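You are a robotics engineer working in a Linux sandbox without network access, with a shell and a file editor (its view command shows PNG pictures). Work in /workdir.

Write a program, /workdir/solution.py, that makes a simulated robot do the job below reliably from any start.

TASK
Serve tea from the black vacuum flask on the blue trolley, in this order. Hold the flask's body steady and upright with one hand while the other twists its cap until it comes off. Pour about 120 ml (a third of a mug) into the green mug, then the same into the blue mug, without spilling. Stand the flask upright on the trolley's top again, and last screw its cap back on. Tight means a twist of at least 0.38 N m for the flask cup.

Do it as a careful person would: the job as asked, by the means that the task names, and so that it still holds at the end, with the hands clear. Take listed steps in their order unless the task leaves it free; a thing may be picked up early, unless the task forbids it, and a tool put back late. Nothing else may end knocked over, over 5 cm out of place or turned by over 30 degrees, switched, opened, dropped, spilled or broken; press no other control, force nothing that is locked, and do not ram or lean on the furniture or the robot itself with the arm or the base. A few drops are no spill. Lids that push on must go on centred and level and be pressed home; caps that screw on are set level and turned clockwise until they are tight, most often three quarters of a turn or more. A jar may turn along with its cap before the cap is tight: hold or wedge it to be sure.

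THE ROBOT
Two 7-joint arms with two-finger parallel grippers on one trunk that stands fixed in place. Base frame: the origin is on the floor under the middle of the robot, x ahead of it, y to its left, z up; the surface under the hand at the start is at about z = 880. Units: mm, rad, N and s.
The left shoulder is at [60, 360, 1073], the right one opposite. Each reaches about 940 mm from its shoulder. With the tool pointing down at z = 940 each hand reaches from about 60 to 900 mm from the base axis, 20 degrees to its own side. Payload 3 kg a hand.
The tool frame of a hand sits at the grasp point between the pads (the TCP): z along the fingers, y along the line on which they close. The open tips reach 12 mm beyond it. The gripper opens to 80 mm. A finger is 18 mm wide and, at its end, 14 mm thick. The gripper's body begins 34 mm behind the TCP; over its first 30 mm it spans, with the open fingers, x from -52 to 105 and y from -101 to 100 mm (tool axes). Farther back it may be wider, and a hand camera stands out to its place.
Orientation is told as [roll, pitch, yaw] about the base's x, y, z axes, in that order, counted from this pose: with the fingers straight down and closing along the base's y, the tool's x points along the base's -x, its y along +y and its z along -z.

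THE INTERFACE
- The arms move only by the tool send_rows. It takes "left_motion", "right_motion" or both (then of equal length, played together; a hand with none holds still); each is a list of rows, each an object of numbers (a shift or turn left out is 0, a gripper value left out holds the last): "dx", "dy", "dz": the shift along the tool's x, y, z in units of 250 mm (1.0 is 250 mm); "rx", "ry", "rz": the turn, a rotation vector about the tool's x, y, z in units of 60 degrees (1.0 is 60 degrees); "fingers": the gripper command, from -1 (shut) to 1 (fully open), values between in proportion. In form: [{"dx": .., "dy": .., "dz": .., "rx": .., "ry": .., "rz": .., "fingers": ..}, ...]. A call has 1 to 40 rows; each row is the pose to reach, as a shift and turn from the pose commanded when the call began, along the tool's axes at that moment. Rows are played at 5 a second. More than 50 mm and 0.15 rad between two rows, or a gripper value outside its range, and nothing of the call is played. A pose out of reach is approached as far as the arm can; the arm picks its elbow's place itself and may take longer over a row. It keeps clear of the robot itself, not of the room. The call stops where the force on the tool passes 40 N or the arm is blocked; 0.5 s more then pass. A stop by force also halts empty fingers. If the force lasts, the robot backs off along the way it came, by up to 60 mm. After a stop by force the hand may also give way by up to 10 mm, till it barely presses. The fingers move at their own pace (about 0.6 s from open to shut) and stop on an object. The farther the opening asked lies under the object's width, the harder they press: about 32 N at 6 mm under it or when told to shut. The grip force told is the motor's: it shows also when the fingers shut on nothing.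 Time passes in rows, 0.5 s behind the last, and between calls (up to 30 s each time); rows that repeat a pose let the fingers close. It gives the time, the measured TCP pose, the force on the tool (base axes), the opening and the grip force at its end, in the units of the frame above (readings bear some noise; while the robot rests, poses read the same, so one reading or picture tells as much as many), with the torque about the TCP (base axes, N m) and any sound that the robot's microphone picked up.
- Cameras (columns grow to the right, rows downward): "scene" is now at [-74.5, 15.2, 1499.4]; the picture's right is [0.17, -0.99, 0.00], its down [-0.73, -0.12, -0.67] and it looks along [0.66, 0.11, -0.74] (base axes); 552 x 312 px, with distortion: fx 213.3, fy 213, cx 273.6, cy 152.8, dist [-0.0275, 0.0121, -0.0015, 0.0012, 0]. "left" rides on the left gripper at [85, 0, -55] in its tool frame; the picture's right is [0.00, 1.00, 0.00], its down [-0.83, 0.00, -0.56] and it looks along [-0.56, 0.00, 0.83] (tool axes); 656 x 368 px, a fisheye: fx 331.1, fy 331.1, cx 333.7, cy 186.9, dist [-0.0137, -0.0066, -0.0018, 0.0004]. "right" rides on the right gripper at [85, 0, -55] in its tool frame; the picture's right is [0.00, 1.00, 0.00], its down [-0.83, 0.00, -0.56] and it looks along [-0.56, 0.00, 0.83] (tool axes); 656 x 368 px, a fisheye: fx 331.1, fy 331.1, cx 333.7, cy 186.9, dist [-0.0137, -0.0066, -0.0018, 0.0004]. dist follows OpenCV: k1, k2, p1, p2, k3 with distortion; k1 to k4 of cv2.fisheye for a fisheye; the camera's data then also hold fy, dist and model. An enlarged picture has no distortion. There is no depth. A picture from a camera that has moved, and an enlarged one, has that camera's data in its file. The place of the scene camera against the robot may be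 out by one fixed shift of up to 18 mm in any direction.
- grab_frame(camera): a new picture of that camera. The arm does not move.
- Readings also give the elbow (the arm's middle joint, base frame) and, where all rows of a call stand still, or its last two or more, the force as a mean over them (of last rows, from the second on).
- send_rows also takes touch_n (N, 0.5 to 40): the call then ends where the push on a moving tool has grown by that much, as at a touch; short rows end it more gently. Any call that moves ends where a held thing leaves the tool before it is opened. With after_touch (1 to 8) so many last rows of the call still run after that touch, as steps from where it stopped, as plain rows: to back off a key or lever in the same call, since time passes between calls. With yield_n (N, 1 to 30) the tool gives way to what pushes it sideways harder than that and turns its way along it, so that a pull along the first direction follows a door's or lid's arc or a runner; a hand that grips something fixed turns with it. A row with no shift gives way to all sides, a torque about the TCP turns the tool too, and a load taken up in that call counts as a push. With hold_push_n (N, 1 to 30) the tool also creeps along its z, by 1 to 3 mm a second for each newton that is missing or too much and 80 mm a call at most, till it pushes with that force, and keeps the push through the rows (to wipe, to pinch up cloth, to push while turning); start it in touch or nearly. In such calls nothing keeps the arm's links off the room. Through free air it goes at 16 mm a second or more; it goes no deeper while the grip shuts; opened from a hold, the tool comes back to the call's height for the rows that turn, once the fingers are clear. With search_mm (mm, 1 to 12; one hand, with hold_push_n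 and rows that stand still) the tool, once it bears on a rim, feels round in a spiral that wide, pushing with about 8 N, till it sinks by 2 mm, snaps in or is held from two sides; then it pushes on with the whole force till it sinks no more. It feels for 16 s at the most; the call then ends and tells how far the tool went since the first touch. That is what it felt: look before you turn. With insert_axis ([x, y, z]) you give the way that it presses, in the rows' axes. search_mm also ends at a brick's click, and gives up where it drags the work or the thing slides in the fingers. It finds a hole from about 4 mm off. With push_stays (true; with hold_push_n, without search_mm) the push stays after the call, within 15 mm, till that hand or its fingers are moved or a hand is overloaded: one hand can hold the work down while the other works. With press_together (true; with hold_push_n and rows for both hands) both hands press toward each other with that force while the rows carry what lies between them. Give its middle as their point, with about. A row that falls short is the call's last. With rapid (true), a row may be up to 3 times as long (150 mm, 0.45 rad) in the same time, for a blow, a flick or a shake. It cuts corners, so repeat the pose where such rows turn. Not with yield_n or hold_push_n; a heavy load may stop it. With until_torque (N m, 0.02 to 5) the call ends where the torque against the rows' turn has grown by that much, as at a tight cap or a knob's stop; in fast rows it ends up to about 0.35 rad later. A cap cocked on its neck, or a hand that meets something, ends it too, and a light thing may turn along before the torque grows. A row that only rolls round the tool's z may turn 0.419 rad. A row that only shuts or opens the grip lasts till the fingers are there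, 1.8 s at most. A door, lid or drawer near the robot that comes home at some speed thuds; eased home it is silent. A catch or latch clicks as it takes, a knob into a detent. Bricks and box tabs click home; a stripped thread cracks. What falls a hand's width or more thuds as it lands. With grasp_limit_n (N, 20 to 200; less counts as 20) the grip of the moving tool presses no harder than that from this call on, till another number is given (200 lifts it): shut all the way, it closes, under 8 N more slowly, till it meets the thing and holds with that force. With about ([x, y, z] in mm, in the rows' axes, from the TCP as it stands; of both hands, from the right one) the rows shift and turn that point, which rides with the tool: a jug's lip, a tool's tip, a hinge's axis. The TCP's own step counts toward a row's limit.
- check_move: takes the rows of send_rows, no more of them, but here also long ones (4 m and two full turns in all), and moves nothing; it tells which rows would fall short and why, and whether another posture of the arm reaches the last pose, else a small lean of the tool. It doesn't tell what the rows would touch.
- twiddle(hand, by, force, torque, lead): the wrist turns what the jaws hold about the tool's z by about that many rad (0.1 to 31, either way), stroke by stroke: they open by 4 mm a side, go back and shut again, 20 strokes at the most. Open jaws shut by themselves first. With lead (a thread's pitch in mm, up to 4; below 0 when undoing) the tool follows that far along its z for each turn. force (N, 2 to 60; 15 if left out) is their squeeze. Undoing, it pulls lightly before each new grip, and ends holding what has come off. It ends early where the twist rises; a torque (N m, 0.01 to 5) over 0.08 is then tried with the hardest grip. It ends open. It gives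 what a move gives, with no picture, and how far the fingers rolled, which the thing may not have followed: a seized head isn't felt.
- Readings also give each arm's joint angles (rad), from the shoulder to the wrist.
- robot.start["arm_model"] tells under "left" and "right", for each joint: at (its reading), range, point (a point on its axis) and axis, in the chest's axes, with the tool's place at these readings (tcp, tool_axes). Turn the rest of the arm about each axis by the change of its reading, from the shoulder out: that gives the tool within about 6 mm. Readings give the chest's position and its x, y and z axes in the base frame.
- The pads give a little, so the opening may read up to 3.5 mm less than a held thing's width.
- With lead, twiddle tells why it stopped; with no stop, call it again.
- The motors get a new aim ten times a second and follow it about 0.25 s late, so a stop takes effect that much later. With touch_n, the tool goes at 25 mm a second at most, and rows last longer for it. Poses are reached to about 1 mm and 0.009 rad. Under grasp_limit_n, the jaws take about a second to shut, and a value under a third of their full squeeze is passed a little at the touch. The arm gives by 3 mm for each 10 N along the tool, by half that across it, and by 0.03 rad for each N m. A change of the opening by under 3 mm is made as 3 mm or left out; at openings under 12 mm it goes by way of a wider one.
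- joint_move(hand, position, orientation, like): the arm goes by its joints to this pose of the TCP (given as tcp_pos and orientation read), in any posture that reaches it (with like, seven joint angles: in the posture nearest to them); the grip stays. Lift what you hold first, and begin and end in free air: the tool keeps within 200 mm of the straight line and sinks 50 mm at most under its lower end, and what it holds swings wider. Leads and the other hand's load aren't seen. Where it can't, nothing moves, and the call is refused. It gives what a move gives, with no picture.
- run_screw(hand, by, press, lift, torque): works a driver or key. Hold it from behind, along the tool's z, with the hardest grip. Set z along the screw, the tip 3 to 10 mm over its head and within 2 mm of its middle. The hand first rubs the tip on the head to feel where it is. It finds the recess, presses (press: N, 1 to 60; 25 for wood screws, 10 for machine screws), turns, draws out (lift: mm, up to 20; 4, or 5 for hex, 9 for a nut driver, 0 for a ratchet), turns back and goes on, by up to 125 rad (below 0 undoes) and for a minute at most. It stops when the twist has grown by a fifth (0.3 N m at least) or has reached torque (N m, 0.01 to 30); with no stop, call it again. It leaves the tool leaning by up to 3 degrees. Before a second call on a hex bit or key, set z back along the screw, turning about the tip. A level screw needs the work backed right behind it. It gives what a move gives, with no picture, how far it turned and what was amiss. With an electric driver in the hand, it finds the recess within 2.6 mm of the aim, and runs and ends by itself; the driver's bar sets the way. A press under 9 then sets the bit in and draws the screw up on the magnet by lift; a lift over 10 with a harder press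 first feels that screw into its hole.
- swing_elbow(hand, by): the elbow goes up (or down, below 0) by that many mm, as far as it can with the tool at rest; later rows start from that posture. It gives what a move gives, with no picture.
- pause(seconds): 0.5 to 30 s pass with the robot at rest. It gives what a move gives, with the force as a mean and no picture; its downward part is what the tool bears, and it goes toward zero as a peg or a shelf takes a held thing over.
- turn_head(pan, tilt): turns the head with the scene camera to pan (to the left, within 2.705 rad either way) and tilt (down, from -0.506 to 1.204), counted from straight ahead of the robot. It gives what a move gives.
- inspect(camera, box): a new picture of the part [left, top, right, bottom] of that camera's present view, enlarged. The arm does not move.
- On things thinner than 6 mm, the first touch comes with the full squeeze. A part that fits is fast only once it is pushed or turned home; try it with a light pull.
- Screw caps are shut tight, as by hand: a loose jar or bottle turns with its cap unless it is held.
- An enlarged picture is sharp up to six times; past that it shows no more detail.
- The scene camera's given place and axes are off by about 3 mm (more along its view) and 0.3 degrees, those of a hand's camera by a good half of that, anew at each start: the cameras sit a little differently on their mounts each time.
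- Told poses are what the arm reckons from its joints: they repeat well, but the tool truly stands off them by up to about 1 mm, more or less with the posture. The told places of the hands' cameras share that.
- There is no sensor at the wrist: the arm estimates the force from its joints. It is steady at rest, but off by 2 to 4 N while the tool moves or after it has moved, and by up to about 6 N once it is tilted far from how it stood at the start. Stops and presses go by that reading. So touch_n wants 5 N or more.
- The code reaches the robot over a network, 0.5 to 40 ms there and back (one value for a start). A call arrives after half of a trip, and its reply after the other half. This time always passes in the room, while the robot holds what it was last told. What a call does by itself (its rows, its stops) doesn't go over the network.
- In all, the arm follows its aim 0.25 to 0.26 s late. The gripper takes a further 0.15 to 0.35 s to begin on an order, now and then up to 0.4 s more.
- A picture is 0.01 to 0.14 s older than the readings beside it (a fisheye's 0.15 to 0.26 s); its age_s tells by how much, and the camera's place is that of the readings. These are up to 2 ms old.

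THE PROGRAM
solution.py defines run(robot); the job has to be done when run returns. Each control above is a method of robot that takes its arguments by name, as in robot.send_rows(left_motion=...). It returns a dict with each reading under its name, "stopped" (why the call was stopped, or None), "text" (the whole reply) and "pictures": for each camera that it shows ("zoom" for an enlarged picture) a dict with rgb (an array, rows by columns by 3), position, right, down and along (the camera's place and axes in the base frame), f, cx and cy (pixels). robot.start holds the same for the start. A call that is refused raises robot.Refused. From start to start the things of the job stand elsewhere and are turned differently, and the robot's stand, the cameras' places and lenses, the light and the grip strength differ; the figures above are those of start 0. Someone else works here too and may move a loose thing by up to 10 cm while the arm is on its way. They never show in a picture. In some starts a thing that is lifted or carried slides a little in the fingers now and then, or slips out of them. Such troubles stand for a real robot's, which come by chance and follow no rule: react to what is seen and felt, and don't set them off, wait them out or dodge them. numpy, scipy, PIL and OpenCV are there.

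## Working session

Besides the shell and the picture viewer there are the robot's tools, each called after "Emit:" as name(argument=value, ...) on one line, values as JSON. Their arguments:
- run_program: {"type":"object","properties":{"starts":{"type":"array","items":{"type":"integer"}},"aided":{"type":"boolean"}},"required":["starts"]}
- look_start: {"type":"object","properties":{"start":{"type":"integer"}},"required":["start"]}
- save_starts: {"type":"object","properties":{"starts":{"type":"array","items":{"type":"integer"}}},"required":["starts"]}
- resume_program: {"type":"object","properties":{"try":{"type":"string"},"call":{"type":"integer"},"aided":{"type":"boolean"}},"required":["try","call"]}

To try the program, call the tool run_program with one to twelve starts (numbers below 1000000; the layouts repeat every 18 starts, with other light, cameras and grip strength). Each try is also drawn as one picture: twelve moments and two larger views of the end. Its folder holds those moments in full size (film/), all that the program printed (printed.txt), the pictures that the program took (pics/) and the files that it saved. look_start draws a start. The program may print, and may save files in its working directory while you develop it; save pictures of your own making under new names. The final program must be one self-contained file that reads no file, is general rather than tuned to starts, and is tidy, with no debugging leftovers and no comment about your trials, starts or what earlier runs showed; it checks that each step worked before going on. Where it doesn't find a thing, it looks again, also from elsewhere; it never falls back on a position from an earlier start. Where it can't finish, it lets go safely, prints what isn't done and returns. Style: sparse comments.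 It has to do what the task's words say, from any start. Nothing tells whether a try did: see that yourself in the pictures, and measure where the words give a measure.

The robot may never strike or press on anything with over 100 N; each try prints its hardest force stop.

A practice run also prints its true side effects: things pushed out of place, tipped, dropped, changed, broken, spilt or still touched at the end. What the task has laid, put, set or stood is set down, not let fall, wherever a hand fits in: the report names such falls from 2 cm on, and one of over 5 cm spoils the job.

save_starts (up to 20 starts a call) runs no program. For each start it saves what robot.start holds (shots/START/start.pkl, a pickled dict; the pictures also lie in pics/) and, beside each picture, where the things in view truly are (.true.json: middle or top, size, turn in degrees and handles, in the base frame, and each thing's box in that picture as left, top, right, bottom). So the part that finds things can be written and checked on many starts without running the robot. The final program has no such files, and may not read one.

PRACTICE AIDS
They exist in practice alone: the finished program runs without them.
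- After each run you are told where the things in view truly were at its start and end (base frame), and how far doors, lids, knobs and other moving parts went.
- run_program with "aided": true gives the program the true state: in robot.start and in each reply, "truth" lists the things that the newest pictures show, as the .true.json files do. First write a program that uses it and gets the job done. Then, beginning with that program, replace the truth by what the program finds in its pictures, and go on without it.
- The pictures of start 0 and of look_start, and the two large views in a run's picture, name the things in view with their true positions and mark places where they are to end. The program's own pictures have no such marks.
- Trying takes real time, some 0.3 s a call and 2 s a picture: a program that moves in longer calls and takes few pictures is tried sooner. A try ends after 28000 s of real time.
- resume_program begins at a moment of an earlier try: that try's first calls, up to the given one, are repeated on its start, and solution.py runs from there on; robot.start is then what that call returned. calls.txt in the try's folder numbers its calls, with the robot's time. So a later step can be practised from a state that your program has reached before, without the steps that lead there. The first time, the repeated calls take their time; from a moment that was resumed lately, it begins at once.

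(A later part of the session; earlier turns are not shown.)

Emit:
run_program(starts=[1,2,3,4,5,6,7,8,9,10,11,12], aided=true)

```text
start 1: the program ran to its end; ended at 197 s after 227 calls; force stops 0; side effects: none; picture: runs/011_start1/film.png
truly, at the start (base frame, mm): vacuum flask middle [463.0, -77.0, 1002.0], turned 34.0 degrees; enamel mug middle [386.0, 125.0, 923.0], turned -122.0 degrees; enamel mug middle [610.0, 123.0, 923.0], turned -64.0 degrees; hoist trolley top top [600.0, -20.0, 883.0], turned 90.0 degrees; flask cup middle [463.0, -77.0, 1102.0], turned 34.0 degrees
truly, at the end (base frame, mm): vacuum flask middle [461.0, -77.0, 1002.0], turned 35.0 degrees; enamel mug middle [386.0, 125.0, 923.0], turned -122.0 degrees; enamel mug middle [610.0, 123.0, 923.0], turned -64.0 degrees; hoist trolley top top [600.0, -20.0, 883.0], turned 90.0 degrees; flask cup middle [461.0, -77.0, 1102.0], turned 117.0 degrees
72.2 43.3 q [ 0.53  0.12  0.3   1.8  -0.04  1.23  1.82]
    right [ 462.5  -80.9 1007.8] x [-0.01 -0.   -1.  ] z [-0.  1. -0.] F [1.3, 1.6, 0.3] T [-0.29, -0.2, 0.13] open 71.6 42.7 q [ 0.11  0.09  0.09  2.55  1.74  1.47 -2.63]
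[on] t=172.4 
    left [ 462.9  -76.9 1115.2] x [0.94 0.33 0.  ] z [ 0. -0. -1.] F [1.4, -4.1, 1.8] T [0.37, -0.31, -0.11] open 72.2 43.1 q [ 0.35  0.13  0.5   1.81 -0.07  1.21 -1.94]
    right [ 462.5  -80.7 1007.8] x [-0.01 -0.   -1.  ] z [ 0.  1. -0.] F [2.2, 2.6, 1.5] T [-0.28, 0.03, 0.16] open 71.6 42.8 q [ 0.11  0.08  0.09  2.55  1.74  1.47 -2.63]
      #205 t=178.0 HELD flask cup [ 0.75  0.91 11.1 ] tilt 0 at [ 462.  -77. 1103.] open 70.7 force 42.5
torque (-0.12, 0.08)
      #206 send_rows t=184.0 STOP stopped in row 21 (left hand): the torque grew by the amount asked; the commanded pose is 
[on] t=184.0 stopped in row 21 (left hand): the torque grew by the amount asked; the commanded pose is now the measured one
    left [ 463.6  -76.6 1112.6] x [-0.42  0.91  0.  ] z [ 0.  0. -1.] F [1.3, -1.6, -1.8] T [0.0, -0.13, -0.19] open 70.7 43.1 q [ 0.43  0.12  0.42  1.82 -0.05  1.21 -0.28]
    right [ 462.7  -80.7 1007.9] x [-0.01 -0.   -1.  ] z [-0.  1. -0.] F [3.3, 1.0, 1.0] T [-0.16, -0.26, 0.42] open 71.6 42.9 q [ 0.11  0.08  0.09  2.55  1.74  1.47 -2.63]
torque (0.23, 0.08) [('vacuum flask', 35.0), ('flask cup', 138.0)]
torque (0.27, 0.06) [('vacuum flask', 34.0), ('flask cup', 135.0)]
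torque (0.26, -0.03) [('vacuum flask', 34.0), ('flask cup', 131.0)]
torque (0.43, -0.2) [('vacuum flask', 34.0), ('flask cup', 128.0)]
torque (0.52, -0.32) [('vacuum flask', 34.0), ('flask cup', 124.0)]
torque (0.56, -0.36) [('vacuum flask', 34.0), ('flask cup', 121.0)]
torque (0.41, -0.27) [('vacuum flask', 34.0), ('flask cup', 117.0)]
torque (1.21, -1.26) [('vacuum flask', 33.0), ('flask cup', 115.0)]
torque (-0.18, 0.01)
      T {'name': 'vacuum flask', 'centre': [461.0, -77.0, 1002.0], 'yaw': 35.0, 'tilt': 0, 'foot_top_z': [883.0, 1121.0]}
      T {'name': 'enamel mug', 'centre': [386.0, 125.0, 923.0], 'yaw': -122.0, 'tilt': 0, 'foot_top_z': [883.0, 963.0], 'handles': [[356.0, 77.0, 934.0]]}
      T {'name': 'enamel mug', 'centre': [610.0, 123.0, 923.0], 'yaw': -64.0, 'tilt': 0, 'foot_top_z': [883.0, 963.0], 'handles': [[635.0, 72.0, 934.0]]}
      T {'name': 'hoist trolley top', 'top': [600.0, -20.0, 883.0], 'yaw': 90.0}
      T {'name': 'flask cup', 'centre': [461.0, -77.0, 1102.0], 'yaw': 117.0, 'tilt': 0, 'foot_top_z': [1070.0, 1133.0]}

start 2: the program ran to its end; ended at 204 s after 219 calls; force stops 0; side effects: none; picture: runs/011_start2/film.png
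truly, at the start (base frame, mm): vacuum flask middle [377.0, -89.0, 1002.0], turned -31.0 degrees; enamel mug middle [547.0, 7.0, 923.0], turned 28.0 degrees; enamel mug middle [512.0, -194.0, 923.0], turned -78.0 degrees; hoist trolley top top [550.0, -70.0, 883.0], turned 90.0 degrees; flask cup middle [377.0, -89.0, 1102.0], turned -31.0 degrees
truly, at the end (base frame, mm): vacuum flask middle [377.0, -89.0, 1002.0], turned -29.0 degrees; enamel mug middle [547.0, 7.0, 923.0], turned 28.0 degrees; enamel mug middle [512.0, -194.0, 923.0], turned -78.0 degrees; hoist trolley top top [550.0, -70.0, 883.0], turned 90.0 degrees; flask cup middle [377.0, -89.0, 1102.0], turned 64.0 degrees
much as was asked; the 
[in] t=180.8 stopped in row 14 (left hand): the force on the tool changed by as much as was asked; the commanded pose now lies on the row's line, as far along as the tool got
    left [ 377.6  -88.9 1117.5] x [-0.57 -0.82 -0.  ] z [ 0.  0. -1.] F [0.0, -0.1, 1.6] T [0.08, -0.04, 0.16] open 70.7 29.7 q [-1.13  0.05  2.1   1.98 -0.05  1.19  1.96]
    right [ 378.7  -95.4 1008.6] x [-0.01  0.   -1.  ] z [-0.18  0.98  0.01] F [-3.3, 0.6, -1.3] T [-0.13, -0.37, -0.39] open 71.0 31.2 q [ 0.24 -0.03 -0.07  2.7   1.56  1.58 -2.67]
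[on] t=183.9 
    left [ 376.6  -88.9 1114.9] x [0.95 0.32 0.  ] z [ 0.  0. -1.] F [-1.8, -2.0, 2.4] T [0.07, 0.19, 0.06] open 70.7 29.4 q [-0.58  0.41  1.7   1.97 -0.44  1.26 -1.54]
    right [ 379.1  -94.8 1008.4] x [-0.01  0.   -1.  ] z [-0.18  0.98  0.01] F [-0.7, 3.8, -0.1] T [-0.25, -0.25, -0.19] open 71.0 31.1 q [ 0.24 -0.03 -0.07  2.7   1.56  1.58 -2.66]
      #207 t=189.6 HELD flask cup [ 0.25  0.35 11.1 ] tilt 0 at [ 377.  -89. 1103.] open 72.3 force 30.7
torque (0.0, -0.16)
      #208 send_rows t=195.8 STOP stopped in row 23 (left hand): the torque grew by the amount asked; the commanded pose is 
[on] t=195.8 stopped in row 23 (left hand): the torque grew by the amount asked; the commanded pose is now the measured one
    left [ 377.4  -89.1 1112.8] x [-0.32  0.95  0.  ] z [-0. -0. -1.] F [0.5, -0.6, 1.9] T [0.24, 0.15, -0.33] open 72.3 31.2 q [-0.66  0.23  1.7   1.98 -0.24  1.2  -0.11]
    right [ 378.8  -94.9 1008.4] x [-0.01  0.   -1.  ] z [-0.18  0.98  0.  ] F [-0.4, 0.3, -0.2] T [-0.24, -0.41, 0.21] open 71.0 31.3 q [ 0.24 -0.03 -0.07  2.7   1.56  1.58 -2.66]
torque (0.35, -0.33) [('vacuum flask', -30.0), ('flask cup', 69.0)]
torque (0.31, -0.32) [('vacuum flask', -30.0), ('flask cup', 66.0)]
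torque (0.71, -0.52) [('vacuum flask', -30.0), ('flask cup', 63.0)]
torque (0.08, 0.1)
      T {'name': 'vacuum flask', 'centre': [377.0, -89.0, 1002.0], 'yaw': -29.0, 'tilt': 0, 'foot_top_z': [883.0, 1121.0]}
      T {'name': 'enamel mug', 'centre': [547.0, 7.0, 923.0], 'yaw': 28.0, 'tilt': 0, 'foot_top_z': [883.0, 963.0], 'handles': [[597.0, 34.0, 934.0]]}
      T {'name': 'enamel mug', 'centre': [512.0, -194.0, 923.0], 'yaw': -78.0, 'tilt': 0, 'foot_top_z': [883.0, 963.0], 'handles': [[524.0, -250.0, 934.0]]}
      T {'name': 'hoist trolley top', 'top': [550.0, -70.0, 883.0], 'yaw': 90.0}
      T {'name': 'flask cup', 'centre': [377.0, -89.0, 1102.0], 'yaw': 64.0, 'tilt': 0, 'foot_top_z': [1070.0, 1133.0]}

start 3: the program ran to its end; ended at 214 s after 235 calls; force stops 0; side effects: none; picture: runs/011_start3/film.png
truly, at the start (base frame, mm): vacuum flask middle [480.0, -142.0, 1002.0], turned -141.0 degrees; enamel mug middle [394.0, 139.0, 923.0], turned -175.0 degrees; enamel mug middle [773.0, 71.0, 923.0], turned -28.0 degrees; hoist trolley top top [650.0, 30.0, 883.0], turned 90.0 degrees; flask cup middle [480.0, -142.0, 1102.0], turned -141.0 degrees
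truly, at the end (base frame, mm): vacuum flask middle [481.0, -144.0, 1002.0], turned -141.0 degrees; enamel mug middle [394.0, 139.0, 923.0], turned -175.0 degrees; enamel mug middle [773.0, 71.0, 923.0], turned -28.0 degrees; hoist trolley top top [650.0, 30.0, 883.0], turned 90.0 degrees; flask cup middle [481.0, -144.0, 1105.0], turned 49.0 degrees
4, 0.03] open 72.2 37.4 q [ 1.05  0.31 -0.22  1.42  0.06  1.41  1.82]
    right [ 480.1 -148.2 1008.8] x [-0.01 -0.   -1.  ] z [ 0.01  1.   -0.  ] F [1.7, 2.3, -0.4] T [0.11, -0.02, -0.1] open 71.0 36.6 q [ 0.    0.1   0.01  2.52  1.59  1.55 -2.62]
[on] t=182.3 
    left [ 479.9 -141.2 1149.2] x [ 0.94  0.34 -0.  ] z [ 0. -0. -1.] F [-2.9, -1.8, 1.0] T [0.09, -0.19, 0.11] open 72.2 37.0 q [ 0.68  0.31  0.23  1.47 -0.07  1.37 -1.88]
    right [ 480.4 -147.6 1008.7] x [-0.01 -0.01 -1.  ] z [ 0.01  1.   -0.01] F [1.2, 2.2, -1.9] T [0.22, 0.05, -0.26] open 71.0 37.1 q [ 0.    0.1   0.01  2.52  1.59  1.55 -2.62]
      #207 t=183.4 MOVED flask cup [ 480. -141. 1138.] -> [ 479. -143. 1106.] yaw 86.0 tilt 1; L [480.0, -141.2, 1149.2] R [480.3, -148.1, 1008.7]
torque (-0.07, -0.43)
[on] t=198.5 
    left [ 480.1 -141.3 1149. ] x [0.94 0.34 0.01] z [ 0.01  0.   -1.  ] F [-1.2, 0.4, 3.9] T [0.02, -0.26, 0.15] open 0.0 28.1 q [ 0.59  0.32  0.34  1.47 -0.11  1.37 -1.86]
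    right [ 480.  -148.3 1008.9] x [-0.01 -0.01 -1.  ] z [ 0.01  1.   -0.01] F [-0.2, 1.3, -1.9] T [0.2, -0.1, -0.24] open 71.0 36.3 q [ 0.    0.1   0.01  2.52  1.59  1.55 -2.62]
torque (0.05, -0.26) [('vacuum flask', -141.0), ('flask cup', 51.0)]
torque (0.04, -0.25) [('vacuum flask', -141.0), ('flask cup', 50.0)]
torque (0.03, -0.26) [('vacuum flask', -141.0), ('flask cup', 50.0)]
torque (0.03, -0.25) [('vacuum flask', -141.0), ('flask cup', 50.0)]
torque (0.06, -0.25) [('vacuum flask', -141.0), ('flask cup', 49.0)]
torque (0.07, -0.28) [('vacuum flask', -141.0), ('flask cup', 49.0)]
torque (0.05, -0.28) [('vacuum flask', -141.0), ('flask cup', 49.0)]
torque (0.02, -0.26) [('vacuum flask', -141.0), ('flask cup', 49.0)]
torque (-0.05, -0.27) [('vacuum flask', -141.0), ('flask cup', 48.0)]
torque (-0.04, -0.28) [('vacuum flask', -141.0), ('flask cup', 48.0)]
torque (-0.06, -0.12)
      T {'name': 'vacuum flask', 'centre': [481.0, -144.0, 1002.0], 'yaw': -141.0, 'tilt': 0, 'foot_top_z': [883.0, 1121.0]}
      T {'name': 'enamel mug', 'centre': [394.0, 139.0, 923.0], 'yaw': -175.0, 'tilt': 0, 'foot_top_z': [883.0, 963.0], 'handles': [[337.0, 134.0, 934.0]]}
      T {'name': 'enamel mug', 'centre': [773.0, 71.0, 923.0], 'yaw': -28.0, 'tilt': 0, 'foot_top_z': [883.0, 963.0], 'handles': [[823.0, 45.0, 934.0]]}
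      T {'name': 'hoist trolley top', 'top': [650.0, 30.0, 883.0], 'yaw': 90.0}
      T {'name': 'flask cup', 'centre': [481.0, -144.0, 1105.0], 'yaw': 49.0, 'tilt': 0, 'foot_top_z': [1074.0, 1137.0]}

start 4: the program crashed; ended at 125 s after 139 calls; force stops 0; side effects: hoist flask tipped; hoist flask is still touched; hoist flask/cap is still touched; picture: runs/011_start4/film.png
truly, at the start (base frame, mm): vacuum flask middle [350.0, -212.0, 1002.0], turned 28.0 degrees; enamel mug middle [371.0, 120.0, 923.0], turned 85.0 degrees; enamel mug middle [679.0, -34.0, 923.0], turned 152.0 degrees; hoist trolley top top [550.0, -20.0, 883.0], turned 90.0 degrees; flask cup middle [350.0, -212.0, 1102.0], turned 28.0 degrees
truly, at the end (base frame, mm): vacuum flask middle [579.0, -109.0, 996.0], turned -50.0 degrees; enamel mug middle [371.0, 120.0, 923.0], turned 85.0 degrees; enamel mug middle [679.0, -34.0, 923.0], turned 152.0 degrees; hoist trolley top top [550.0, -20.0, 883.0], turned 90.0 degrees; flask cup middle [708.0, 49.0, 1200.0], turned -43.0 degrees; hoist trolley top drawer middle [661.0, -20.0, 738.0], slid to 0.0 (shut 0.0, open 396.0)
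truly, parts that move: hoist trolley top drawer slides from 0 (shut) to 396 (open) mm: 0 at the start, 0 to 0 on the way, 0 at the end
 true tilt [85] hand tilt 85.59 [-1.5, 0.4, -4.2]
   t 93.7 tilt 85.3 v 96.9 rate 8.7 true tilt [85] hand tilt 85.30 [-1.0, 0.1, -3.2]
   t 94.5 tilt 85.3 v 103.8 rate 8.7 true tilt [85] hand tilt 85.59 [0.1, -0.4, -3.0]
   t 95.2 tilt 85.3 v 106.2 rate 3.3 true tilt [85] hand tilt 85.59 [-0.9, -0.2, -2.5]
   t 96.0 tilt 85.7 v 112.0 rate 7.3 true tilt [86] hand tilt 86.22 [-1.7, 0.2, -3.2]
FINAL green 125.96172547669288
   measured [ 0.   -0.51  3.64] [-0.42 -0.28] 0.8295027297747716
plan blue 0.5386431998632872 [30. 45.] 0.4501163987275687 0.14244966677335924
[carried] t=114.4 
    right [ 510.  -151.  1019.7] x [ 0.01 -0.01 -1.  ] z [ 0.25  0.97 -0.01] F [-5.55, -1.91, -3.26] T [-0.43, -0.03, -0.45] open 72.5 40.4 q [ 0.05  0.03  0.01  2.58  1.84  1.41 -2.64]
[view] t=120.3 
    left [ 708.5   51.3 1211.2] x [ 0.16  0.94 -0.29] z [-0.05 -0.29 -0.96] F [0.6, -0.7, 1.2] T [0.2, 0.13, -0.01] open 71.4 40.6 q [ 0.86  0.75 -1.02  0.89  0.94  1.76 -1.56]
    right [ 595.3 -103.7 1008.2] x [-0.66 -0.38 -0.65] z [ 0.04  0.84 -0.54] F [-3.1, 0.4, -4.6] T [-0.11, -0.34, -0.14] open 72.5 40.9 q [ 0.16  0.17  0.08  2.17  1.3   0.98 -1.48]
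   measured [ 0.   -0.61  3.51] [-0.14 -0.63] 0.6736218441685565
rim [693.11 -41.21 964.92] 0.9333333333333333 [692.69 -41.28]
Traceback (most recent call last):
  File "solution.py", line 570, in run
    try: job(spy)
         ~~~^^^^^
  File "solution.py", line 686, in job
    b.play('right', [hold.tool(P.at(t)) for t in np.linspace(tilt, last - 6, 16)]); tilt = last - 6
    ~~~~~~^^^^^^^^^^^^^^^^^^^^^^^^^^^^^^^^^^^^^^^^^^^^^^^^^^^^^^^^^^^^^^^^^^^^^^^^
  File "solution.py", line 126, in play
    reply = self.call("send_rows", **{f"{hand}_motion": rows}, **args)
  File "solution.py", line 109, in call
    reply = getattr(self.robot, name)(**args)
  File "solution.py", line 537, in f
    self.note(name, r)
    ~~~~~~~~~^^^^^^^^^
  File "solution.py", line 564, in note
    print(f'      #{self.n} t={r["t"]} {"MOVED" if key in self.last else "AT"} {key} {self.last.get(key)} -> {c} yaw {t["yaw"]} tilt {t["tilt"]}; L {r["left_tcp_pos"]} R {r["right_tcp_pos"]}'); self.last[key] = c
                                                                                                                      ~^^^^^^^
KeyError: 'yaw'

start 5: the program crashed; ended at 79 s after 63 calls; force stops 0; side effects: hoist flask tipped; hoist flask is still touched; hoist flask/cap is still touched; picture: runs/011_start5/film.png
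truly, at the start (base frame, mm): vacuum flask middle [396.0, -183.0, 1002.0], turned 63.0 degrees; enamel mug middle [510.0, 123.0, 923.0], turned 42.0 degrees; enamel mug middle [746.0, -16.0, 923.0], turned 139.0 degrees; hoist trolley top top [650.0, -20.0, 883.0], turned 90.0 degrees; flask cup middle [396.0, -183.0, 1102.0], turned 63.0 degrees
truly, at the end (base frame, mm): vacuum flask middle [458.0, 1.0, 1001.0], turned 74.0 degrees; enamel mug middle [510.0, 123.0, 923.0], turned 42.0 degrees; enamel mug middle [746.0, -16.0, 923.0], turned 139.0 degrees; flask cup middle [472.0, 188.0, 1174.0], turned 21.0 degrees
7] open 72.1 32.2 q [ 1.6   0.32 -0.69  1.61  0.21  1.29  2.07]
[('vacuum flask', 63.0), ('flask cup', -69.0)]
      #40 t=48.9 HELD flask cup [ 1.25  0.14 12.  ] tilt 0 at [ 397. -183. 1104.] open 72.4 force 32.8
[stroke] t=52.7 
    left [ 396.  -183.7 1117.7] x [-0.37 -0.93  0.  ] z [ 0.  0. -1.] F [2.3, 2.3, 0.3] T [-0.15, 0.24, -0.04] open 72.4 33.0 q [ 1.61  0.32 -0.69  1.61  0.21  1.29  2.08]
[('vacuum flask', 63.0), ('flask cup', 159.0)]
      #44 t=56.1 HELD flask cup [-0.71 -0.23 41.5 ] tilt 1 at [ 397. -183. 1147.] open 66.8 force 31.5
   measured [0.   0.97 6.46] [0.13 0.05] 0.7240917043576195
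plan green 0.5983621443085718 [70. 45.] 0.6612552769005111 12.086238555830278
[carried] t=69.7 
    right [ 429.7  -88.1 1019.3] x [-0.  0. -1.] z [-0.42  0.91  0.  ] F [-1.52, -3.05, -7.44] T [-0.14, 0.21, -0.27] open 72.4 32.6 q [ 0.14  0.18  0.01  2.38  1.33  1.72 -2.58]
[view] t=77.2 
    left [ 467.2  199.6 1213.3] x [-0.33  0.9  -0.29] z [ 0.1  -0.27 -0.96] F [2.7, 1.5, 0.0] T [-0.28, 0.29, -0.16] open 66.8 31.5 q [ 0.98 -0.61 -0.55  2.27 -0.11  1.19 -0.7 ]
    right [ 462.3    1.9 1007.5] x [-0.27 -0.72 -0.64] z [-0.51  0.67 -0.54] F [-0.3, -1.6, -6.6] T [0.17, -0.04, -0.07] open 72.4 33.3 q [ 0.34  0.2   0.11  2.11  1.    1.32 -1.59]
   measured [0.   0.56 6.62] [ 0.22 -5.93] 0.6966759926584177
rim [496.24 117.09 964.7 ] 0.7777777777777778 [498.48 112.63]
   t 78.3 tilt 50.0 v 0.0 rate 0.0 true tilt [46] hand tilt 50.06 [-0.2, -1.7, -6.6]
Traceback (most recent call last):
  File "solution.py", line 570, in run
    try: job(spy)
         ~~~^^^^^
  File "solution.py", line 697, in job
    b.play('right', [hold.tool(P.at(tilt))] * (1 + (step > 3)))
    ~~~~~~^^^^^^^^^^^^^^^^^^^^^^^^^^^^^^^^^^^^^^^^^^^^^^^^^^^^^
  File "solution.py", line 126, in play
    reply = self.call("send_rows", **{f"{hand}_motion": rows}, **args)
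  File "solution.py", line 109, in call
    reply = getattr(self.robot, name)(**args)
  File "solution.py", line 536, in f
    r = getattr(self.r, name)(**a); self.n += 1
Refused: row 1 steps farther than a row can; nothing moved

start 6: the program crashed; ended at 127 s after 161 calls; force stops 0; side effects: hoist flask tipped; hoist flask is still touched; hoist flask/cap is still touched; picture: runs/011_start6/film.png
truly, at the start (base frame, mm): vacuum flask middle [451.0, -213.0, 1002.0], turned -78.0 degrees; enamel mug middle [503.0, -80.0, 923.0], turned -81.0 degrees; enamel mug middle [655.0, -189.0, 923.0], turned -123.0 degrees; hoist trolley top top [600.0, -20.0, 883.0], turned 90.0 degrees; flask cup middle [451.0, -213.0, 1102.0], turned -78.0 degrees
truly, at the end (base frame, mm): vacuum flask middle [548.0, -215.0, 1005.0], turned -88.0 degrees; enamel mug middle [503.0, -80.0, 923.0], turned -81.0 degrees; enamel mug middle [655.0, -189.0, 923.0], turned -123.0 degrees; hoist trolley top top [600.0, -20.0, 883.0], turned 90.0 degrees; flask cup middle [663.0, -86.0, 1202.0], turned -142.0 degrees
5.7 rate 10.0 true tilt [85] hand tilt 98.82 [-1.0, -0.1, -0.9]
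   t 101.8 tilt 96.9 v 92.2 rate -4.4 true tilt [85] hand tilt 99.40 [-0.3, -0.1, -2.0]
   t 102.5 tilt 97.8 v 102.7 rate 15.0 true tilt [86] hand tilt 100.49 [-0.8, 0.3, -2.0]
   t 103.2 tilt 97.8 v 116.6 rate 20.0 true tilt [86] hand tilt 100.31 [-2.0, -2.1, -4.5]
FINAL green 125.96172547669288
      #146 t=113.9 HELD vacuum flask [16.85  0.15 11.81] tilt 10 at [ 364. -222. 1006.] open 71.6 force 22.6
   measured [ 0.   -1.29  8.41] [-0.1  -8.12] 0.7241320841781702
plan blue 1.173714132157883 [20. 75.] 0.5647196197313198 1.7745238307480804
      #151 t=118.5 HELD vacuum flask [14.11  0.87 16.31] tilt 15 at [ 463. -242. 1006.] open 71.3 force 28.0
[carried] t=119.6 
    right [ 465.9 -256.2 1022.1] x [-0.01 -0.13 -0.99] z [-0.1   0.99 -0.13] F [-8.79, 1.35, 13.2] T [-0.09, 1.04, -0.2] open 71.3 27.7 q [-0.04  0.05 -0.21  2.46  1.21  1.67 -2.53]
[view] t=125.5 
    left [ 663.4  -83.2 1213.1] x [ 0.    0.96 -0.29] z [ 0.   -0.29 -0.96] F [0.7, -1.1, 1.1] T [0.18, 0.12, -0.01] open 70.7 27.9 q [ 0.8   0.67 -0.46  0.84  0.54  1.55 -1.1 ]
    right [ 562.3 -224.6 1019.4] x [-0.67 -0.4  -0.63] z [-0.25  0.92 -0.31] F [-1.4, 1.0, -2.2] T [-0.11, -0.27, -0.2] open 71.3 27.4 q [ 0.04  0.27 -0.15  2.08  1.12  1.62 -1.58]
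   measured [ 0.   -0.11 13.  ] [  0.   -17.46] 0.42672265312731483
rim [ 663.69 -176.94  960.35] 1.0 [ 663.44 -176.  ]
Traceback (most recent call last):
  File "solution.py", line 570, in run
    try: job(spy)
         ~~~^^^^^
  File "solution.py", line 686, in job
    b.play('right', [hold.tool(P.at(t)) for t in np.linspace(tilt, last - 6, 16)]); tilt = last - 6
    ~~~~~~^^^^^^^^^^^^^^^^^^^^^^^^^^^^^^^^^^^^^^^^^^^^^^^^^^^^^^^^^^^^^^^^^^^^^^^^
  File "solution.py", line 126, in play
    reply = self.call("send_rows", **{f"{hand}_motion": rows}, **args)
  File "solution.py", line 109, in call
    reply = getattr(self.robot, name)(**args)
  File "solution.py", line 536, in f
    r = getattr(self.r, name)(**a); self.n += 1
Refused: row 1 steps farther than a row can; nothing moved

start 7: the program crashed; ended at 127 s after 131 calls; force stops 0; side effects: hoist flask tipped; hoist flask is still touched; hoist flask/cap is still touched; picture: runs/011_start7/film.png
truly, at the start (base frame, mm): vacuum flask middle [623.0, -39.0, 1002.0], turned -144.0 degrees; enamel mug middle [476.0, 17.0, 923.0], turned -94.0 degrees; enamel mug middle [723.0, 133.0, 923.0], turned -40.0 degrees; hoist trolley top top [600.0, -20.0, 883.0], turned 90.0 degrees; flask cup middle [623.0, -39.0, 1102.0], turned -144.0 degrees
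truly, at the end (base frame, mm): vacuum flask middle [734.0, 13.0, 995.0], turned -171.0 degrees; enamel mug middle [476.0, 17.0, 923.0], turned -94.0 degrees; enamel mug middle [723.0, 133.0, 923.0], turned -40.0 degrees; hoist trolley top top [600.0, -20.0, 883.0], turned 90.0 degrees; flask cup middle [741.0, 227.0, 1202.0], turned 136.0 degrees; hoist trolley top drawer middle [711.0, -20.0, 738.0], slid to 0.0 (shut 0.0, open 396.0)
truly, parts that move: hoist trolley top drawer slides from 0 (shut) to 396 (open) mm: 0 at the start, 0 to 0 on the way, 0 at the end
84.8 v 45.6 rate 26.2 true tilt [85] hand tilt 84.50 [-2.0, 1.5, -5.8]
   t 92.4 tilt 84.8 v 58.4 rate 18.3 true tilt [84] hand tilt 84.27 [-1.7, 1.8, -6.2]
   t 93.2 tilt 85.0 v 66.6 rate 10.2 true tilt [84] hand tilt 84.27 [-1.7, 2.3, -5.0]
   t 94.0 tilt 85.7 v 71.2 rate 5.8 true tilt [85] hand tilt 85.07 [-1.2, 2.2, -5.8]
   t 94.8 tilt 86.5 v 298.3 rate 283.8 true tilt [86] hand tilt 85.99 [-1.9, 2.0, -5.7]
FINAL green 107.335222633559
   measured [0.   1.83 4.81] [-0.42  0.1 ] 0.6787491470084882
plan blue 0.543154611927012 [100. -45.] 0.5426976752617442 1.044732079518326
[carried] t=115.2 
    right [ 743.6  -65.6 1021.5] x [ 0.  0. -1.] z [0.57 0.82 0.  ] F [-0.38, -2.75, -4.25] T [-0.21, 0.13, 0.2] open 71.4 34.9 q [ 0.19  0.49  0.09  1.87  2.27  0.98 -2.61]
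[view] t=121.9 
    left [ 742.6  231.1 1213.4] x [ 0.32  0.9  -0.3 ] z [-0.1  -0.28 -0.96] F [1.5, -0.4, -1.4] T [-0.01, 0.12, -0.17] open 72.3 34.9 q [ 0.04  0.61  0.1   0.83  0.24  1.76 -1.75]
    right [ 728.2   28.4 1007.4] x [ 0.14 -0.75 -0.65] z [ 0.62  0.58 -0.53] F [0.2, -2.2, -5.0] T [0.2, 0.06, 0.05] open 71.4 34.9 q [ 0.56  0.57  0.06  1.6   1.87  0.11 -2.67]
   measured [0.   2.38 4.27] [-0.27 -0.78] 0.7368409119989285
rim [711.05 145.93 961.94] 0.9555555555555556 [711.13 142.96]
Traceback (most recent call last):
  File "solution.py", line 570, in run
    try: job(spy)
         ~~~^^^^^
  File "solution.py", line 686, in job
    b.play('right', [hold.tool(P.at(t)) for t in np.linspace(tilt, last - 6, 16)]); tilt = last - 6
    ~~~~~~^^^^^^^^^^^^^^^^^^^^^^^^^^^^^^^^^^^^^^^^^^^^^^^^^^^^^^^^^^^^^^^^^^^^^^^^
  File "solution.py", line 126, in play
    reply = self.call("send_rows", **{f"{hand}_motion": rows}, **args)
  File "solution.py", line 109, in call
    reply = getattr(self.robot, name)(**args)
  File "solution.py", line 537, in f
    self.note(name, r)
    ~~~~~~~~~^^^^^^^^^
  File "solution.py", line 564, in note
    print(f'      #{self.n} t={r["t"]} {"MOVED" if key in self.last else "AT"} {key} {self.last.get(key)} -> {c} yaw {t["yaw"]} tilt {t["tilt"]}; L {r["left_tcp_pos"]} R {r["right_tcp_pos"]}'); self.last[key] = c
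                                                                                                                      ~^^^^^^^
KeyError: 'yaw'

start 8: the program ran to its end; ended at 188 s after 215 calls; force stops 0; side effects: none; picture: runs/011_start8/film.png
truly, at the start (base frame, mm): vacuum flask middle [435.0, -159.0, 1002.0], turned 123.0 degrees; enamel mug middle [520.0, -25.0, 923.0], turned -91.0 degrees; enamel mug middle [411.0, 124.0, 923.0], turned -94.0 degrees; hoist trolley top top [600.0, -20.0, 883.0], turned 90.0 degrees; flask cup middle [435.0, -159.0, 1102.0], turned 123.0 degrees
truly, at the end (base frame, mm): vacuum flask middle [434.0, -158.0, 1002.0], turned 120.0 degrees; enamel mug middle [520.0, -25.0, 923.0], turned -91.0 degrees; enamel mug middle [411.0, 124.0, 923.0], turned -94.0 degrees; hoist trolley top top [600.0, -20.0, 883.0], turned 90.0 degrees; flask cup middle [434.0, -158.0, 1102.0], turned -139.0 degrees
 'tilt': 0, 'foot_top_z': [1134.0, 1198.0]}
      #203 send_rows t=167.2 STOP stopped in row 14 (left hand): the force on the tool changed by as much as was asked; the 
[in] t=167.2 stopped in row 14 (left hand): the force on the tool changed by as much as was asked; the commanded pose now lies on the row's line, as far along as the tool got
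    left [ 435.1 -159.2 1117.7] x [-0.56 -0.83 -0.  ] z [-0.  0. -1.] F [1.3, -1.3, -1.6] T [-0.17, 0.2, 0.22] open 70.7 25.7 q [ 1.36  0.29 -0.48  1.6   0.14  1.29  1.83]
    right [ 435.7 -163.6 1008.2] x [-0.  0. -1.] z [-0.09  1.    0.  ] F [0.2, 0.8, 0.9] T [0.08, 0.32, -0.05] open 71.0 26.8 q [ 0.02  0.05 -0.05  2.6   1.46  1.63 -2.65]
[on] t=170.3 
    left [ 434.8 -159.4 1115.4] x [0.94 0.34 0.  ] z [ 0. -0. -1.] F [3.7, 0.6, 3.5] T [-0.09, 0.37, 0.19] open 70.7 25.7 q [ 0.95  0.26 -0.01  1.61  0.    1.27 -1.85]
    right [ 435.6 -163.6 1008.2] x [-0.  0. -1.] z [-0.08  1.    0.  ] F [-0.8, -0.9, -0.1] T [0.11, 0.22, -0.27] open 71.0 27.0 q [ 0.02  0.05 -0.06  2.6   1.47  1.63 -2.65]
      #207 t=175.9 HELD flask cup [-0.27 -0.19  9.1 ] tilt 0 at [ 435. -159. 1103.] open 72.5 force 27.1
torque (0.19, -0.17)
      #208 send_rows t=181.0 STOP stopped in row 24 (left hand): the torque grew by the amount asked; the commanded pose is 
[on] t=181.0 stopped in row 24 (left hand): the torque grew by the amount asked; the commanded pose is now the measured one
    left [ 434.7 -159.  1110.8] x [-0.25  0.97  0.  ] z [ 0.  0. -1.] F [-1.0, -0.3, -2.6] T [-0.02, 0.04, -0.22] open 72.5 27.2 q [ 0.98  0.26 -0.04  1.62  0.01  1.26 -0.39]
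    right [ 434.8 -163.4 1008.2] x [-0.01  0.   -1.  ] z [-0.09  1.    0.  ] F [-2.2, 0.5, 0.6] T [-0.25, 0.19, 0.1] open 71.0 26.9 q [ 0.02  0.05 -0.05  2.6   1.46  1.64 -2.65]
torque (0.5, -0.67) [('vacuum flask', 119.0), ('flask cup', -140.0)]
torque (0.05, -0.23)
      T {'name': 'vacuum flask', 'centre': [434.0, -158.0, 1002.0], 'yaw': 120.0, 'tilt': 0, 'foot_top_z': [883.0, 1121.0]}
      T {'name': 'enamel mug', 'centre': [520.0, -25.0, 923.0], 'yaw': -91.0, 'tilt': 0, 'foot_top_z': [883.0, 963.0], 'handles': [[518.0, -82.0, 934.0]]}
      T {'name': 'enamel mug', 'centre': [411.0, 124.0, 923.0], 'yaw': -94.0, 'tilt': 0, 'foot_top_z': [883.0, 963.0], 'handles': [[407.0, 67.0, 934.0]]}
      T {'name': 'hoist trolley top', 'top': [600.0, -20.0, 883.0], 'yaw': 90.0}
      T {'name': 'flask cup', 'centre': [434.0, -158.0, 1102.0], 'yaw': -139.0, 'tilt': 0, 'foot_top_z': [1070.0, 1133.0]}

start 9: the program crashed; ended at 71 s after 63 calls; force stops 0; side effects: hoist flask tipped; hoist flask is still touched; hoist flask/cap is still touched; picture: runs/011_start9/film.png
truly, at the start (base frame, mm): vacuum flask middle [432.0, -56.0, 1002.0], turned 25.0 degrees; enamel mug middle [687.0, 109.0, 923.0], turned -39.0 degrees; enamel mug middle [722.0, -116.0, 923.0], turned -139.0 degrees; hoist trolley top top [650.0, -20.0, 883.0], turned 90.0 degrees; flask cup middle [432.0, -56.0, 1102.0], turned 25.0 degrees
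truly, at the end (base frame, mm): vacuum flask middle [572.0, 60.0, 1000.0], turned -4.0 degrees; enamel mug middle [687.0, 109.0, 923.0], turned -39.0 degrees; enamel mug middle [722.0, -116.0, 923.0], turned -139.0 degrees; hoist trolley top top [650.0, -20.0, 883.0], turned 90.0 degrees; flask cup middle [705.0, 204.0, 1202.0], turned -56.0 degrees
oke] t=36.3 
    left [ 432.5  -55.8 1116.2] x [-0.38 -0.93 -0.  ] z [ 0. -0. -1.] F [0.1, 0.1, 1.5] T [0.18, -0.19, 0.18] open 71.6 32.3 q [0.39 0.   0.45 1.95 0.   1.19 2.02]
[('vacuum flask', 25.0), ('flask cup', -107.0)]
      #40 t=44.8 HELD flask cup [ 0.55  0.11 11.4 ] tilt 0 at [ 433.  -56. 1104.] open 70.6 force 32.0
[stroke] t=48.5 
    left [ 432.5  -56.2 1118.2] x [-0.37 -0.93  0.  ] z [-0.  0. -1.] F [0.4, 0.6, 0.4] T [0.03, 0.11, 0.21] open 70.6 32.1 q [0.4  0.   0.44 1.94 0.   1.2  2.03]
[('vacuum flask', 25.0), ('flask cup', 120.0)]
   measured [0.   2.74 5.35] [-0.4  -0.23] 0.706769481780446
plan green 0.5989575228967282 [30. 45.] 0.5562406228266688 12.205314273461568
[carried] t=63.8 
    right [ 493.7    9.  1019.9] x [ 0.   -0.01 -1.  ] z [ 0.27  0.96 -0.01] F [6.67, 3.38, -6.56] T [-0.31, -0.16, 0.63] open 72.3 32.1 q [ 0.31  0.09  0.17  2.48  2.23  1.18 -2.72]
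[view] t=69.5 
    left [ 705.9  206.1 1212.4] x [ 0.33  0.9  -0.29] z [-0.1  -0.27 -0.96] F [1.3, 0.1, 1.5] T [0.17, 0.18, 0.19] open 70.6 32.0 q [-0.26  0.47  0.59  1.15  0.04  1.62 -1.64]
    right [ 576.2   58.3 1007.2] x [-0.65 -0.39 -0.65] z [ 0.04  0.84 -0.54] F [6.2, 2.8, -6.9] T [-0.24, 0.16, 0.67] open 72.3 32.2 q [ 0.4   0.3   0.18  2.01  1.41  0.73 -1.38]
   measured [0.   3.01 5.31] [ 0.6  -9.33] 0.5277371071062454
rim [672.39 119.48 962.26] 0.9333333333333333 [674.95 118.75]
   t 70.5 tilt 50.0 v 0.0 rate 0.0 true tilt [43] hand tilt 49.61 [6.4, 3.2, -6.6]
Traceback (most recent call last):
  File "solution.py", line 570, in run
    try: job(spy)
         ~~~^^^^^
  File "solution.py", line 697, in job
    b.play('right', [hold.tool(P.at(tilt))] * (1 + (step > 3)))
    ~~~~~~^^^^^^^^^^^^^^^^^^^^^^^^^^^^^^^^^^^^^^^^^^^^^^^^^^^^^
  File "solution.py", line 126, in play
    reply = self.call("send_rows", **{f"{hand}_motion": rows}, **args)
  File "solution.py", line 109, in call
    reply = getattr(self.robot, name)(**args)
  File "solution.py", line 536, in f
    r = getattr(self.r, name)(**a); self.n += 1
Refused: row 1 steps farther than a row can; nothing moved

start 10: the program crashed; ended at 189 s after 206 calls; force stops 1, the hardest at 42 N; side effects: hoist flask is still touched; hoist flask/cap is still touched; picture: runs/011_start10/film.png
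truly, at the start (base frame, mm): vacuum flask middle [538.0, -221.0, 1002.0], turned 152.0 degrees; enamel mug middle [555.0, 77.0, 923.0], turned 3.0 degrees; enamel mug middle [699.0, -56.0, 923.0], turned -10.0 degrees; hoist trolley top top [600.0, -70.0, 883.0], turned 90.0 degrees; flask cup middle [538.0, -221.0, 1102.0], turned 152.0 degrees
truly, at the end (base frame, mm): vacuum flask middle [541.0, -224.0, 1003.0], turned 142.0 degrees; enamel mug middle [555.0, 77.0, 923.0], turned 3.0 degrees; enamel mug middle [699.0, -56.0, 923.0], turned -10.0 degrees; hoist trolley top top [600.0, -70.0, 883.0], turned 90.0 degrees; flask cup middle [545.0, -182.0, 1154.0], turned -27.0 degrees
acuum flask [ 541. -224. 1003.] -> [ 537. -224. 1002.] yaw 142.0 tilt 0; L [600.1, 97.4, 1343.7] R [542.1, -232.7, 1019.3]
      #193 TEXT stops so far: 1, the hardest at 42 N
      #194 TEXT stops so far: 1, the hardest at 42 N
      #194 t=171.7 HELD vacuum flask [6.91 0.3  6.9 ] tilt 2 at [ 541. -224. 1003.] open 70.9 force 36.5
[regrip] t=171.7 
    right [ 541.5 -230.9 1009.9] x [-0.03  0.   -1.  ] z [-0.  1.  0.] F [1.97, -5.96, 3.85] T [-0.19, -0.1, 0.17] open 70.9 36.5 q [-0.11  0.26 -0.07  2.3   1.43  1.69 -2.54]
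   measured [ 0.   -0.58  6.75] [0.   0.23] 0.7761016849170126
      #196 TEXT stops so far: 1, the hardest at 42 N
      #197 TEXT stops so far: 1, the hardest at 42 N
      #198 TEXT stops so far: 1, the hardest at 42 N
      #201 TEXT stops so far: 1, the hardest at 42 N
      #202 TEXT stops so far: 1, the hardest at 42 N
      #203 TEXT stops so far: 1, the hardest at 42 N
      T {'name': 'vacuum flask', 'centre': [541.0, -224.0, 1003.0], 'yaw': 142.0, 'tilt': 2, 'foot_top_z': [882.0, 1124.0]}
      T {'name': 'flask cup', 'centre': [555.0, -105.0, 1253.0], 'yaw': -27.0, 'tilt': 21, 'foot_top_z': [1206.0, 1300.0]}
      #205 TEXT stops so far: 1, the hardest at 42 N
Traceback (most recent call last):
  File "solution.py", line 570, in run
    try: job(spy)
         ~~~^^^^^
  File "solution.py", line 727, in job
    brief(b, 'in', b.go('left', off[0] - 15*UP, R, mm=5, touch_n=6))
                   ~~~~^^^^^^^^^^^^^^^^^^^^^^^^^^^^^^^^^^^^^^^^^^^^
  File "solution.py", line 133, in go
    return self.play(hand, steps(here, (np.array(p, float), here[1] if R is None else R), mm, rad), **args)
           ~~~~~~~~~^^^^^^^^^^^^^^^^^^^^^^^^^^^^^^^^^^^^^^^^^^^^^^^^^^^^^^^^^^^^^^^^^^^^^^^^^^^^^^^^^^^^^^^
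  File "solution.py", line 126, in play
    reply = self.call("send_rows", **{f"{hand}_motion": rows}, **args)
  File "solution.py", line 109, in call
    reply = getattr(self.robot, name)(**args)
  File "solution.py", line 536, in f
    r = getattr(self.r, name)(**a); self.n += 1
Refused: row 1 steps farther than a row can; nothing moved

start 11: the program ran to its end; ended at 204 s after 211 calls; force stops 0; side effects: none; picture: runs/011_start11/film.png
truly, at the start (base frame, mm): vacuum flask middle [337.0, -176.0, 1002.0], turned -72.0 degrees; enamel mug middle [425.0, 61.0, 923.0], turned 167.0 degrees; enamel mug middle [582.0, 163.0, 923.0], turned 11.0 degrees; hoist trolley top top [600.0, 30.0, 883.0], turned 90.0 degrees; flask cup middle [337.0, -176.0, 1102.0], turned -72.0 degrees
truly, at the end (base frame, mm): vacuum flask middle [337.0, -175.0, 1002.0], turned -74.0 degrees; enamel mug middle [425.0, 61.0, 923.0], turned 167.0 degrees; enamel mug middle [582.0, 163.0, 923.0], turned 11.0 degrees; hoist trolley top top [600.0, 30.0, 883.0], turned 90.0 degrees; flask cup middle [337.0, -175.0, 1102.0], turned 15.0 degrees
e force on the tool changed by as much as was asked; the commanded pose now lies on the row's line, as far along as the tool got
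    left [ 337.  -175.1 1118.6] x [-0.56 -0.83 -0.  ] z [ 0.  0. -1.] F [2.0, 0.2, -2.2] T [-0.13, -0.13, -0.15] open 71.6 39.0 q [ 2.23  0.41 -1.32  1.76  0.41  1.3   1.79]
    right [ 340.5 -180.4 1007.4] x [ 0.    0.01 -1.  ] z [-0.57  0.82  0.  ] F [-2.8, -0.3, 1.1] T [-0.29, -0.26, 0.0] open 72.4 39.0 q [-0.18  0.09  0.15  2.54  0.99  1.86 -2.72]
[on] t=181.7 
    left [ 336.8 -175.5 1116.2] x [0.94 0.33 0.  ] z [-0.  0. -1.] F [1.9, 1.5, 4.2] T [0.09, 0.03, -0.17] open 71.6 38.9 q [ 1.68  0.17 -0.63  1.77  0.1   1.23 -1.78]
    right [ 340.3 -180.5 1007.3] x [ 0.    0.01 -1.  ] z [-0.57  0.82  0.01] F [-4.4, -1.3, 1.1] T [-0.17, -0.1, -0.14] open 72.4 39.1 q [-0.18  0.09  0.15  2.54  0.99  1.86 -2.72]
      #197 t=187.8 HELD flask cup [-0.23 -0.35 11.1 ] tilt 0 at [ 337. -175. 1103.] open 71.6 force 39.2
torque (-0.12, -0.05)
      #198 send_rows t=193.8 STOP stopped in row 22 (left hand): the torque grew by the amount asked; the commanded pose is 
[on] t=193.8 stopped in row 22 (left hand): the torque grew by the amount asked; the commanded pose is now the measured one
    left [ 336.5 -175.2 1112.6] x [-0.31  0.95  0.  ] z [ 0.  0. -1.] F [1.7, 0.0, -1.1] T [0.14, 0.02, -0.41] open 71.6 39.1 q [ 1.7   0.17 -0.65  1.78  0.1   1.22 -0.24]
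    right [ 340.4 -180.5 1007.3] x [ 0.    0.01 -1.  ] z [-0.57  0.82  0.  ] F [-1.7, -1.0, 1.2] T [-0.36, -0.23, 0.14] open 72.4 39.0 q [-0.18  0.09  0.15  2.54  0.99  1.86 -2.72]
torque (0.26, -0.47) [('vacuum flask', -74.0), ('flask cup', 24.0)]
torque (0.19, -0.44) [('vacuum flask', -75.0), ('flask cup', 21.0)]
torque (0.24, -0.6) [('vacuum flask', -75.0), ('flask cup', 17.0)]
torque (0.46, -0.69) [('vacuum flask', -75.0), ('flask cup', 14.0)]
torque (-0.17, -0.01)
      T {'name': 'vacuum flask', 'centre': [337.0, -175.0, 1002.0], 'yaw': -74.0, 'tilt': 0, 'foot_top_z': [883.0, 1121.0]}
      T {'name': 'enamel mug', 'centre': [425.0, 61.0, 923.0], 'yaw': 167.0, 'tilt': 0, 'foot_top_z': [883.0, 963.0], 'handles': [[370.0, 74.0, 934.0]]}
      T {'name': 'enamel mug', 'centre': [582.0, 163.0, 923.0], 'yaw': 11.0, 'tilt': 0, 'foot_top_z': [883.0, 963.0], 'handles': [[637.0, 174.0, 934.0]]}
      T {'name': 'hoist trolley top', 'top': [600.0, 30.0, 883.0], 'yaw': 90.0}
      T {'name': 'flask cup', 'centre': [337.0, -175.0, 1102.0], 'yaw': 15.0, 'tilt': 0, 'foot_top_z': [1070.0, 1133.0]}

start 12: the program ran to its end; ended at 214 s after 227 calls; force stops 0; side effects: hoist flask/cap on the floor; hoist flask/cap was dropped, not set down; picture: runs/011_start12/film.png
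truly, at the start (base frame, mm): vacuum flask middle [501.0, -172.0, 1002.0], turned -107.0 degrees; enamel mug middle [552.0, 89.0, 923.0], turned 79.0 degrees; enamel mug middle [876.0, 93.0, 923.0], turned -148.0 degrees; hoist trolley top top [650.0, -20.0, 883.0], turned 90.0 degrees; flask cup middle [501.0, -172.0, 1102.0], turned -107.0 degrees
truly, at the end (base frame, mm): vacuum flask middle [502.0, -162.0, 1002.0], turned -116.0 degrees; enamel mug middle [552.0, 89.0, 923.0], turned 79.0 degrees; enamel mug middle [876.0, 93.0, 923.0], turned -148.0 degrees; hoist trolley top top [650.0, -20.0, 883.0], turned 90.0 degrees
ft [ 501.3 -171.1 1165.7] x [-0.56 -0.83  0.  ] z [ 0. -0. -1.] F [-0.3, -0.9, 1.4] T [0.04, 0.22, 0.19] open 70.6 38.0 q [ 1.03  0.46 -0.21  1.2   0.09  1.49  1.8 ]
    right [ 501.7 -177.5 1008.2] x [ 0. -0. -1.] z [-0.  1. -0.] F [0.5, 0.0, -0.6] T [-0.39, 0.37, -0.34] open 70.8 39.1 q [-0.09  0.16  0.03  2.45  1.52  1.6  -2.61]
[on] t=185.2 
    left [ 500.8 -171.3 1165.1] x [0.94 0.33 0.  ] z [ 0. -0. -1.] F [-0.9, 1.0, 4.2] T [-0.03, 0.13, 0.06] open 70.6 38.1 q [ 0.65  0.47  0.33  1.2  -0.15  1.49 -1.85]
    right [ 502.  -177.3 1008. ] x [-0.01  0.   -1.  ] z [0. 1. 0.] F [2.8, -1.1, -1.7] T [-0.25, 0.39, -0.22] open 70.8 39.7 q [-0.09  0.16  0.03  2.45  1.52  1.6  -2.6 ]
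      #199 t=187.0 MOVED flask cup [ 501. -171. 1153.] -> [ 496. -172. 1140.] yaw 120.0 tilt 22; L [501.0, -171.3, 1165.2] R [501.7, -177.3, 1008.1]
      #200 TEXT heard: thud, thud
torque (0.0, -0.23)
      #202 send_rows t=198.3 STOP stopped in row 22 (left hand): the torque grew by the amount asked; the commanded pose is 
[on] t=198.3 stopped in row 22 (left hand): the torque grew by the amount asked; the commanded pose is now the measured one
    left [ 501.4 -171.1 1133.2] x [-0.37  0.93 -0.  ] z [-0.   -0.01 -1.  ] F [-0.4, -0.1, -0.6] T [0.06, 0.04, 0.1] open 0.0 30.0 q [ 0.74  0.45  0.18  1.3  -0.07  1.4  -0.27]
    right [ 501.9 -177.5 1007.9] x [ 0. -0. -1.] z [-0.  1. -0.] F [-0.8, -0.3, -3.0] T [-0.2, 0.33, -0.43] open 70.8 39.0 q [-0.09  0.16  0.03  2.45  1.51  1.6  -2.61]
torque (0.05, -0.5) [('vacuum flask', -116.0)]
torque (0.08, -0.48) [('vacuum flask', -116.0)]
torque (0.11, -0.45) [('vacuum flask', -116.0)]
torque (0.15, -0.44) [('vacuum flask', -116.0)]
torque (0.06, -0.52) [('vacuum flask', -116.0)]
torque (0.01, -0.46) [('vacuum flask', -116.0)]
torque (0.05, -0.43) [('vacuum flask', -116.0)]
torque (0.05, -0.42) [('vacuum flask', -116.0)]
torque (0.05, -0.45) [('vacuum flask', -116.0)]
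torque (0.09, -0.45) [('vacuum flask', -116.0)]
torque (0.04, -0.47)
      T {'name': 'vacuum flask', 'centre': [502.0, -162.0, 1002.0], 'yaw': -116.0, 'tilt': 0, 'foot_top_z': [883.0, 1121.0]}
      T {'name': 'enamel mug', 'centre': [552.0, 89.0, 923.0], 'yaw': 79.0, 'tilt': 0, 'foot_top_z': [883.0, 963.0], 'handles': [[563.0, 144.0, 934.0]]}
      T {'name': 'enamel mug', 'centre': [876.0, 93.0, 923.0], 'yaw': -148.0, 'tilt': 0, 'foot_top_z': [883.0, 963.0], 'handles': [[828.0, 63.0, 934.0]]}
      T {'name': 'hoist trolley top', 'top': [650.0, -20.0, 883.0], 'yaw': 90.0}
```

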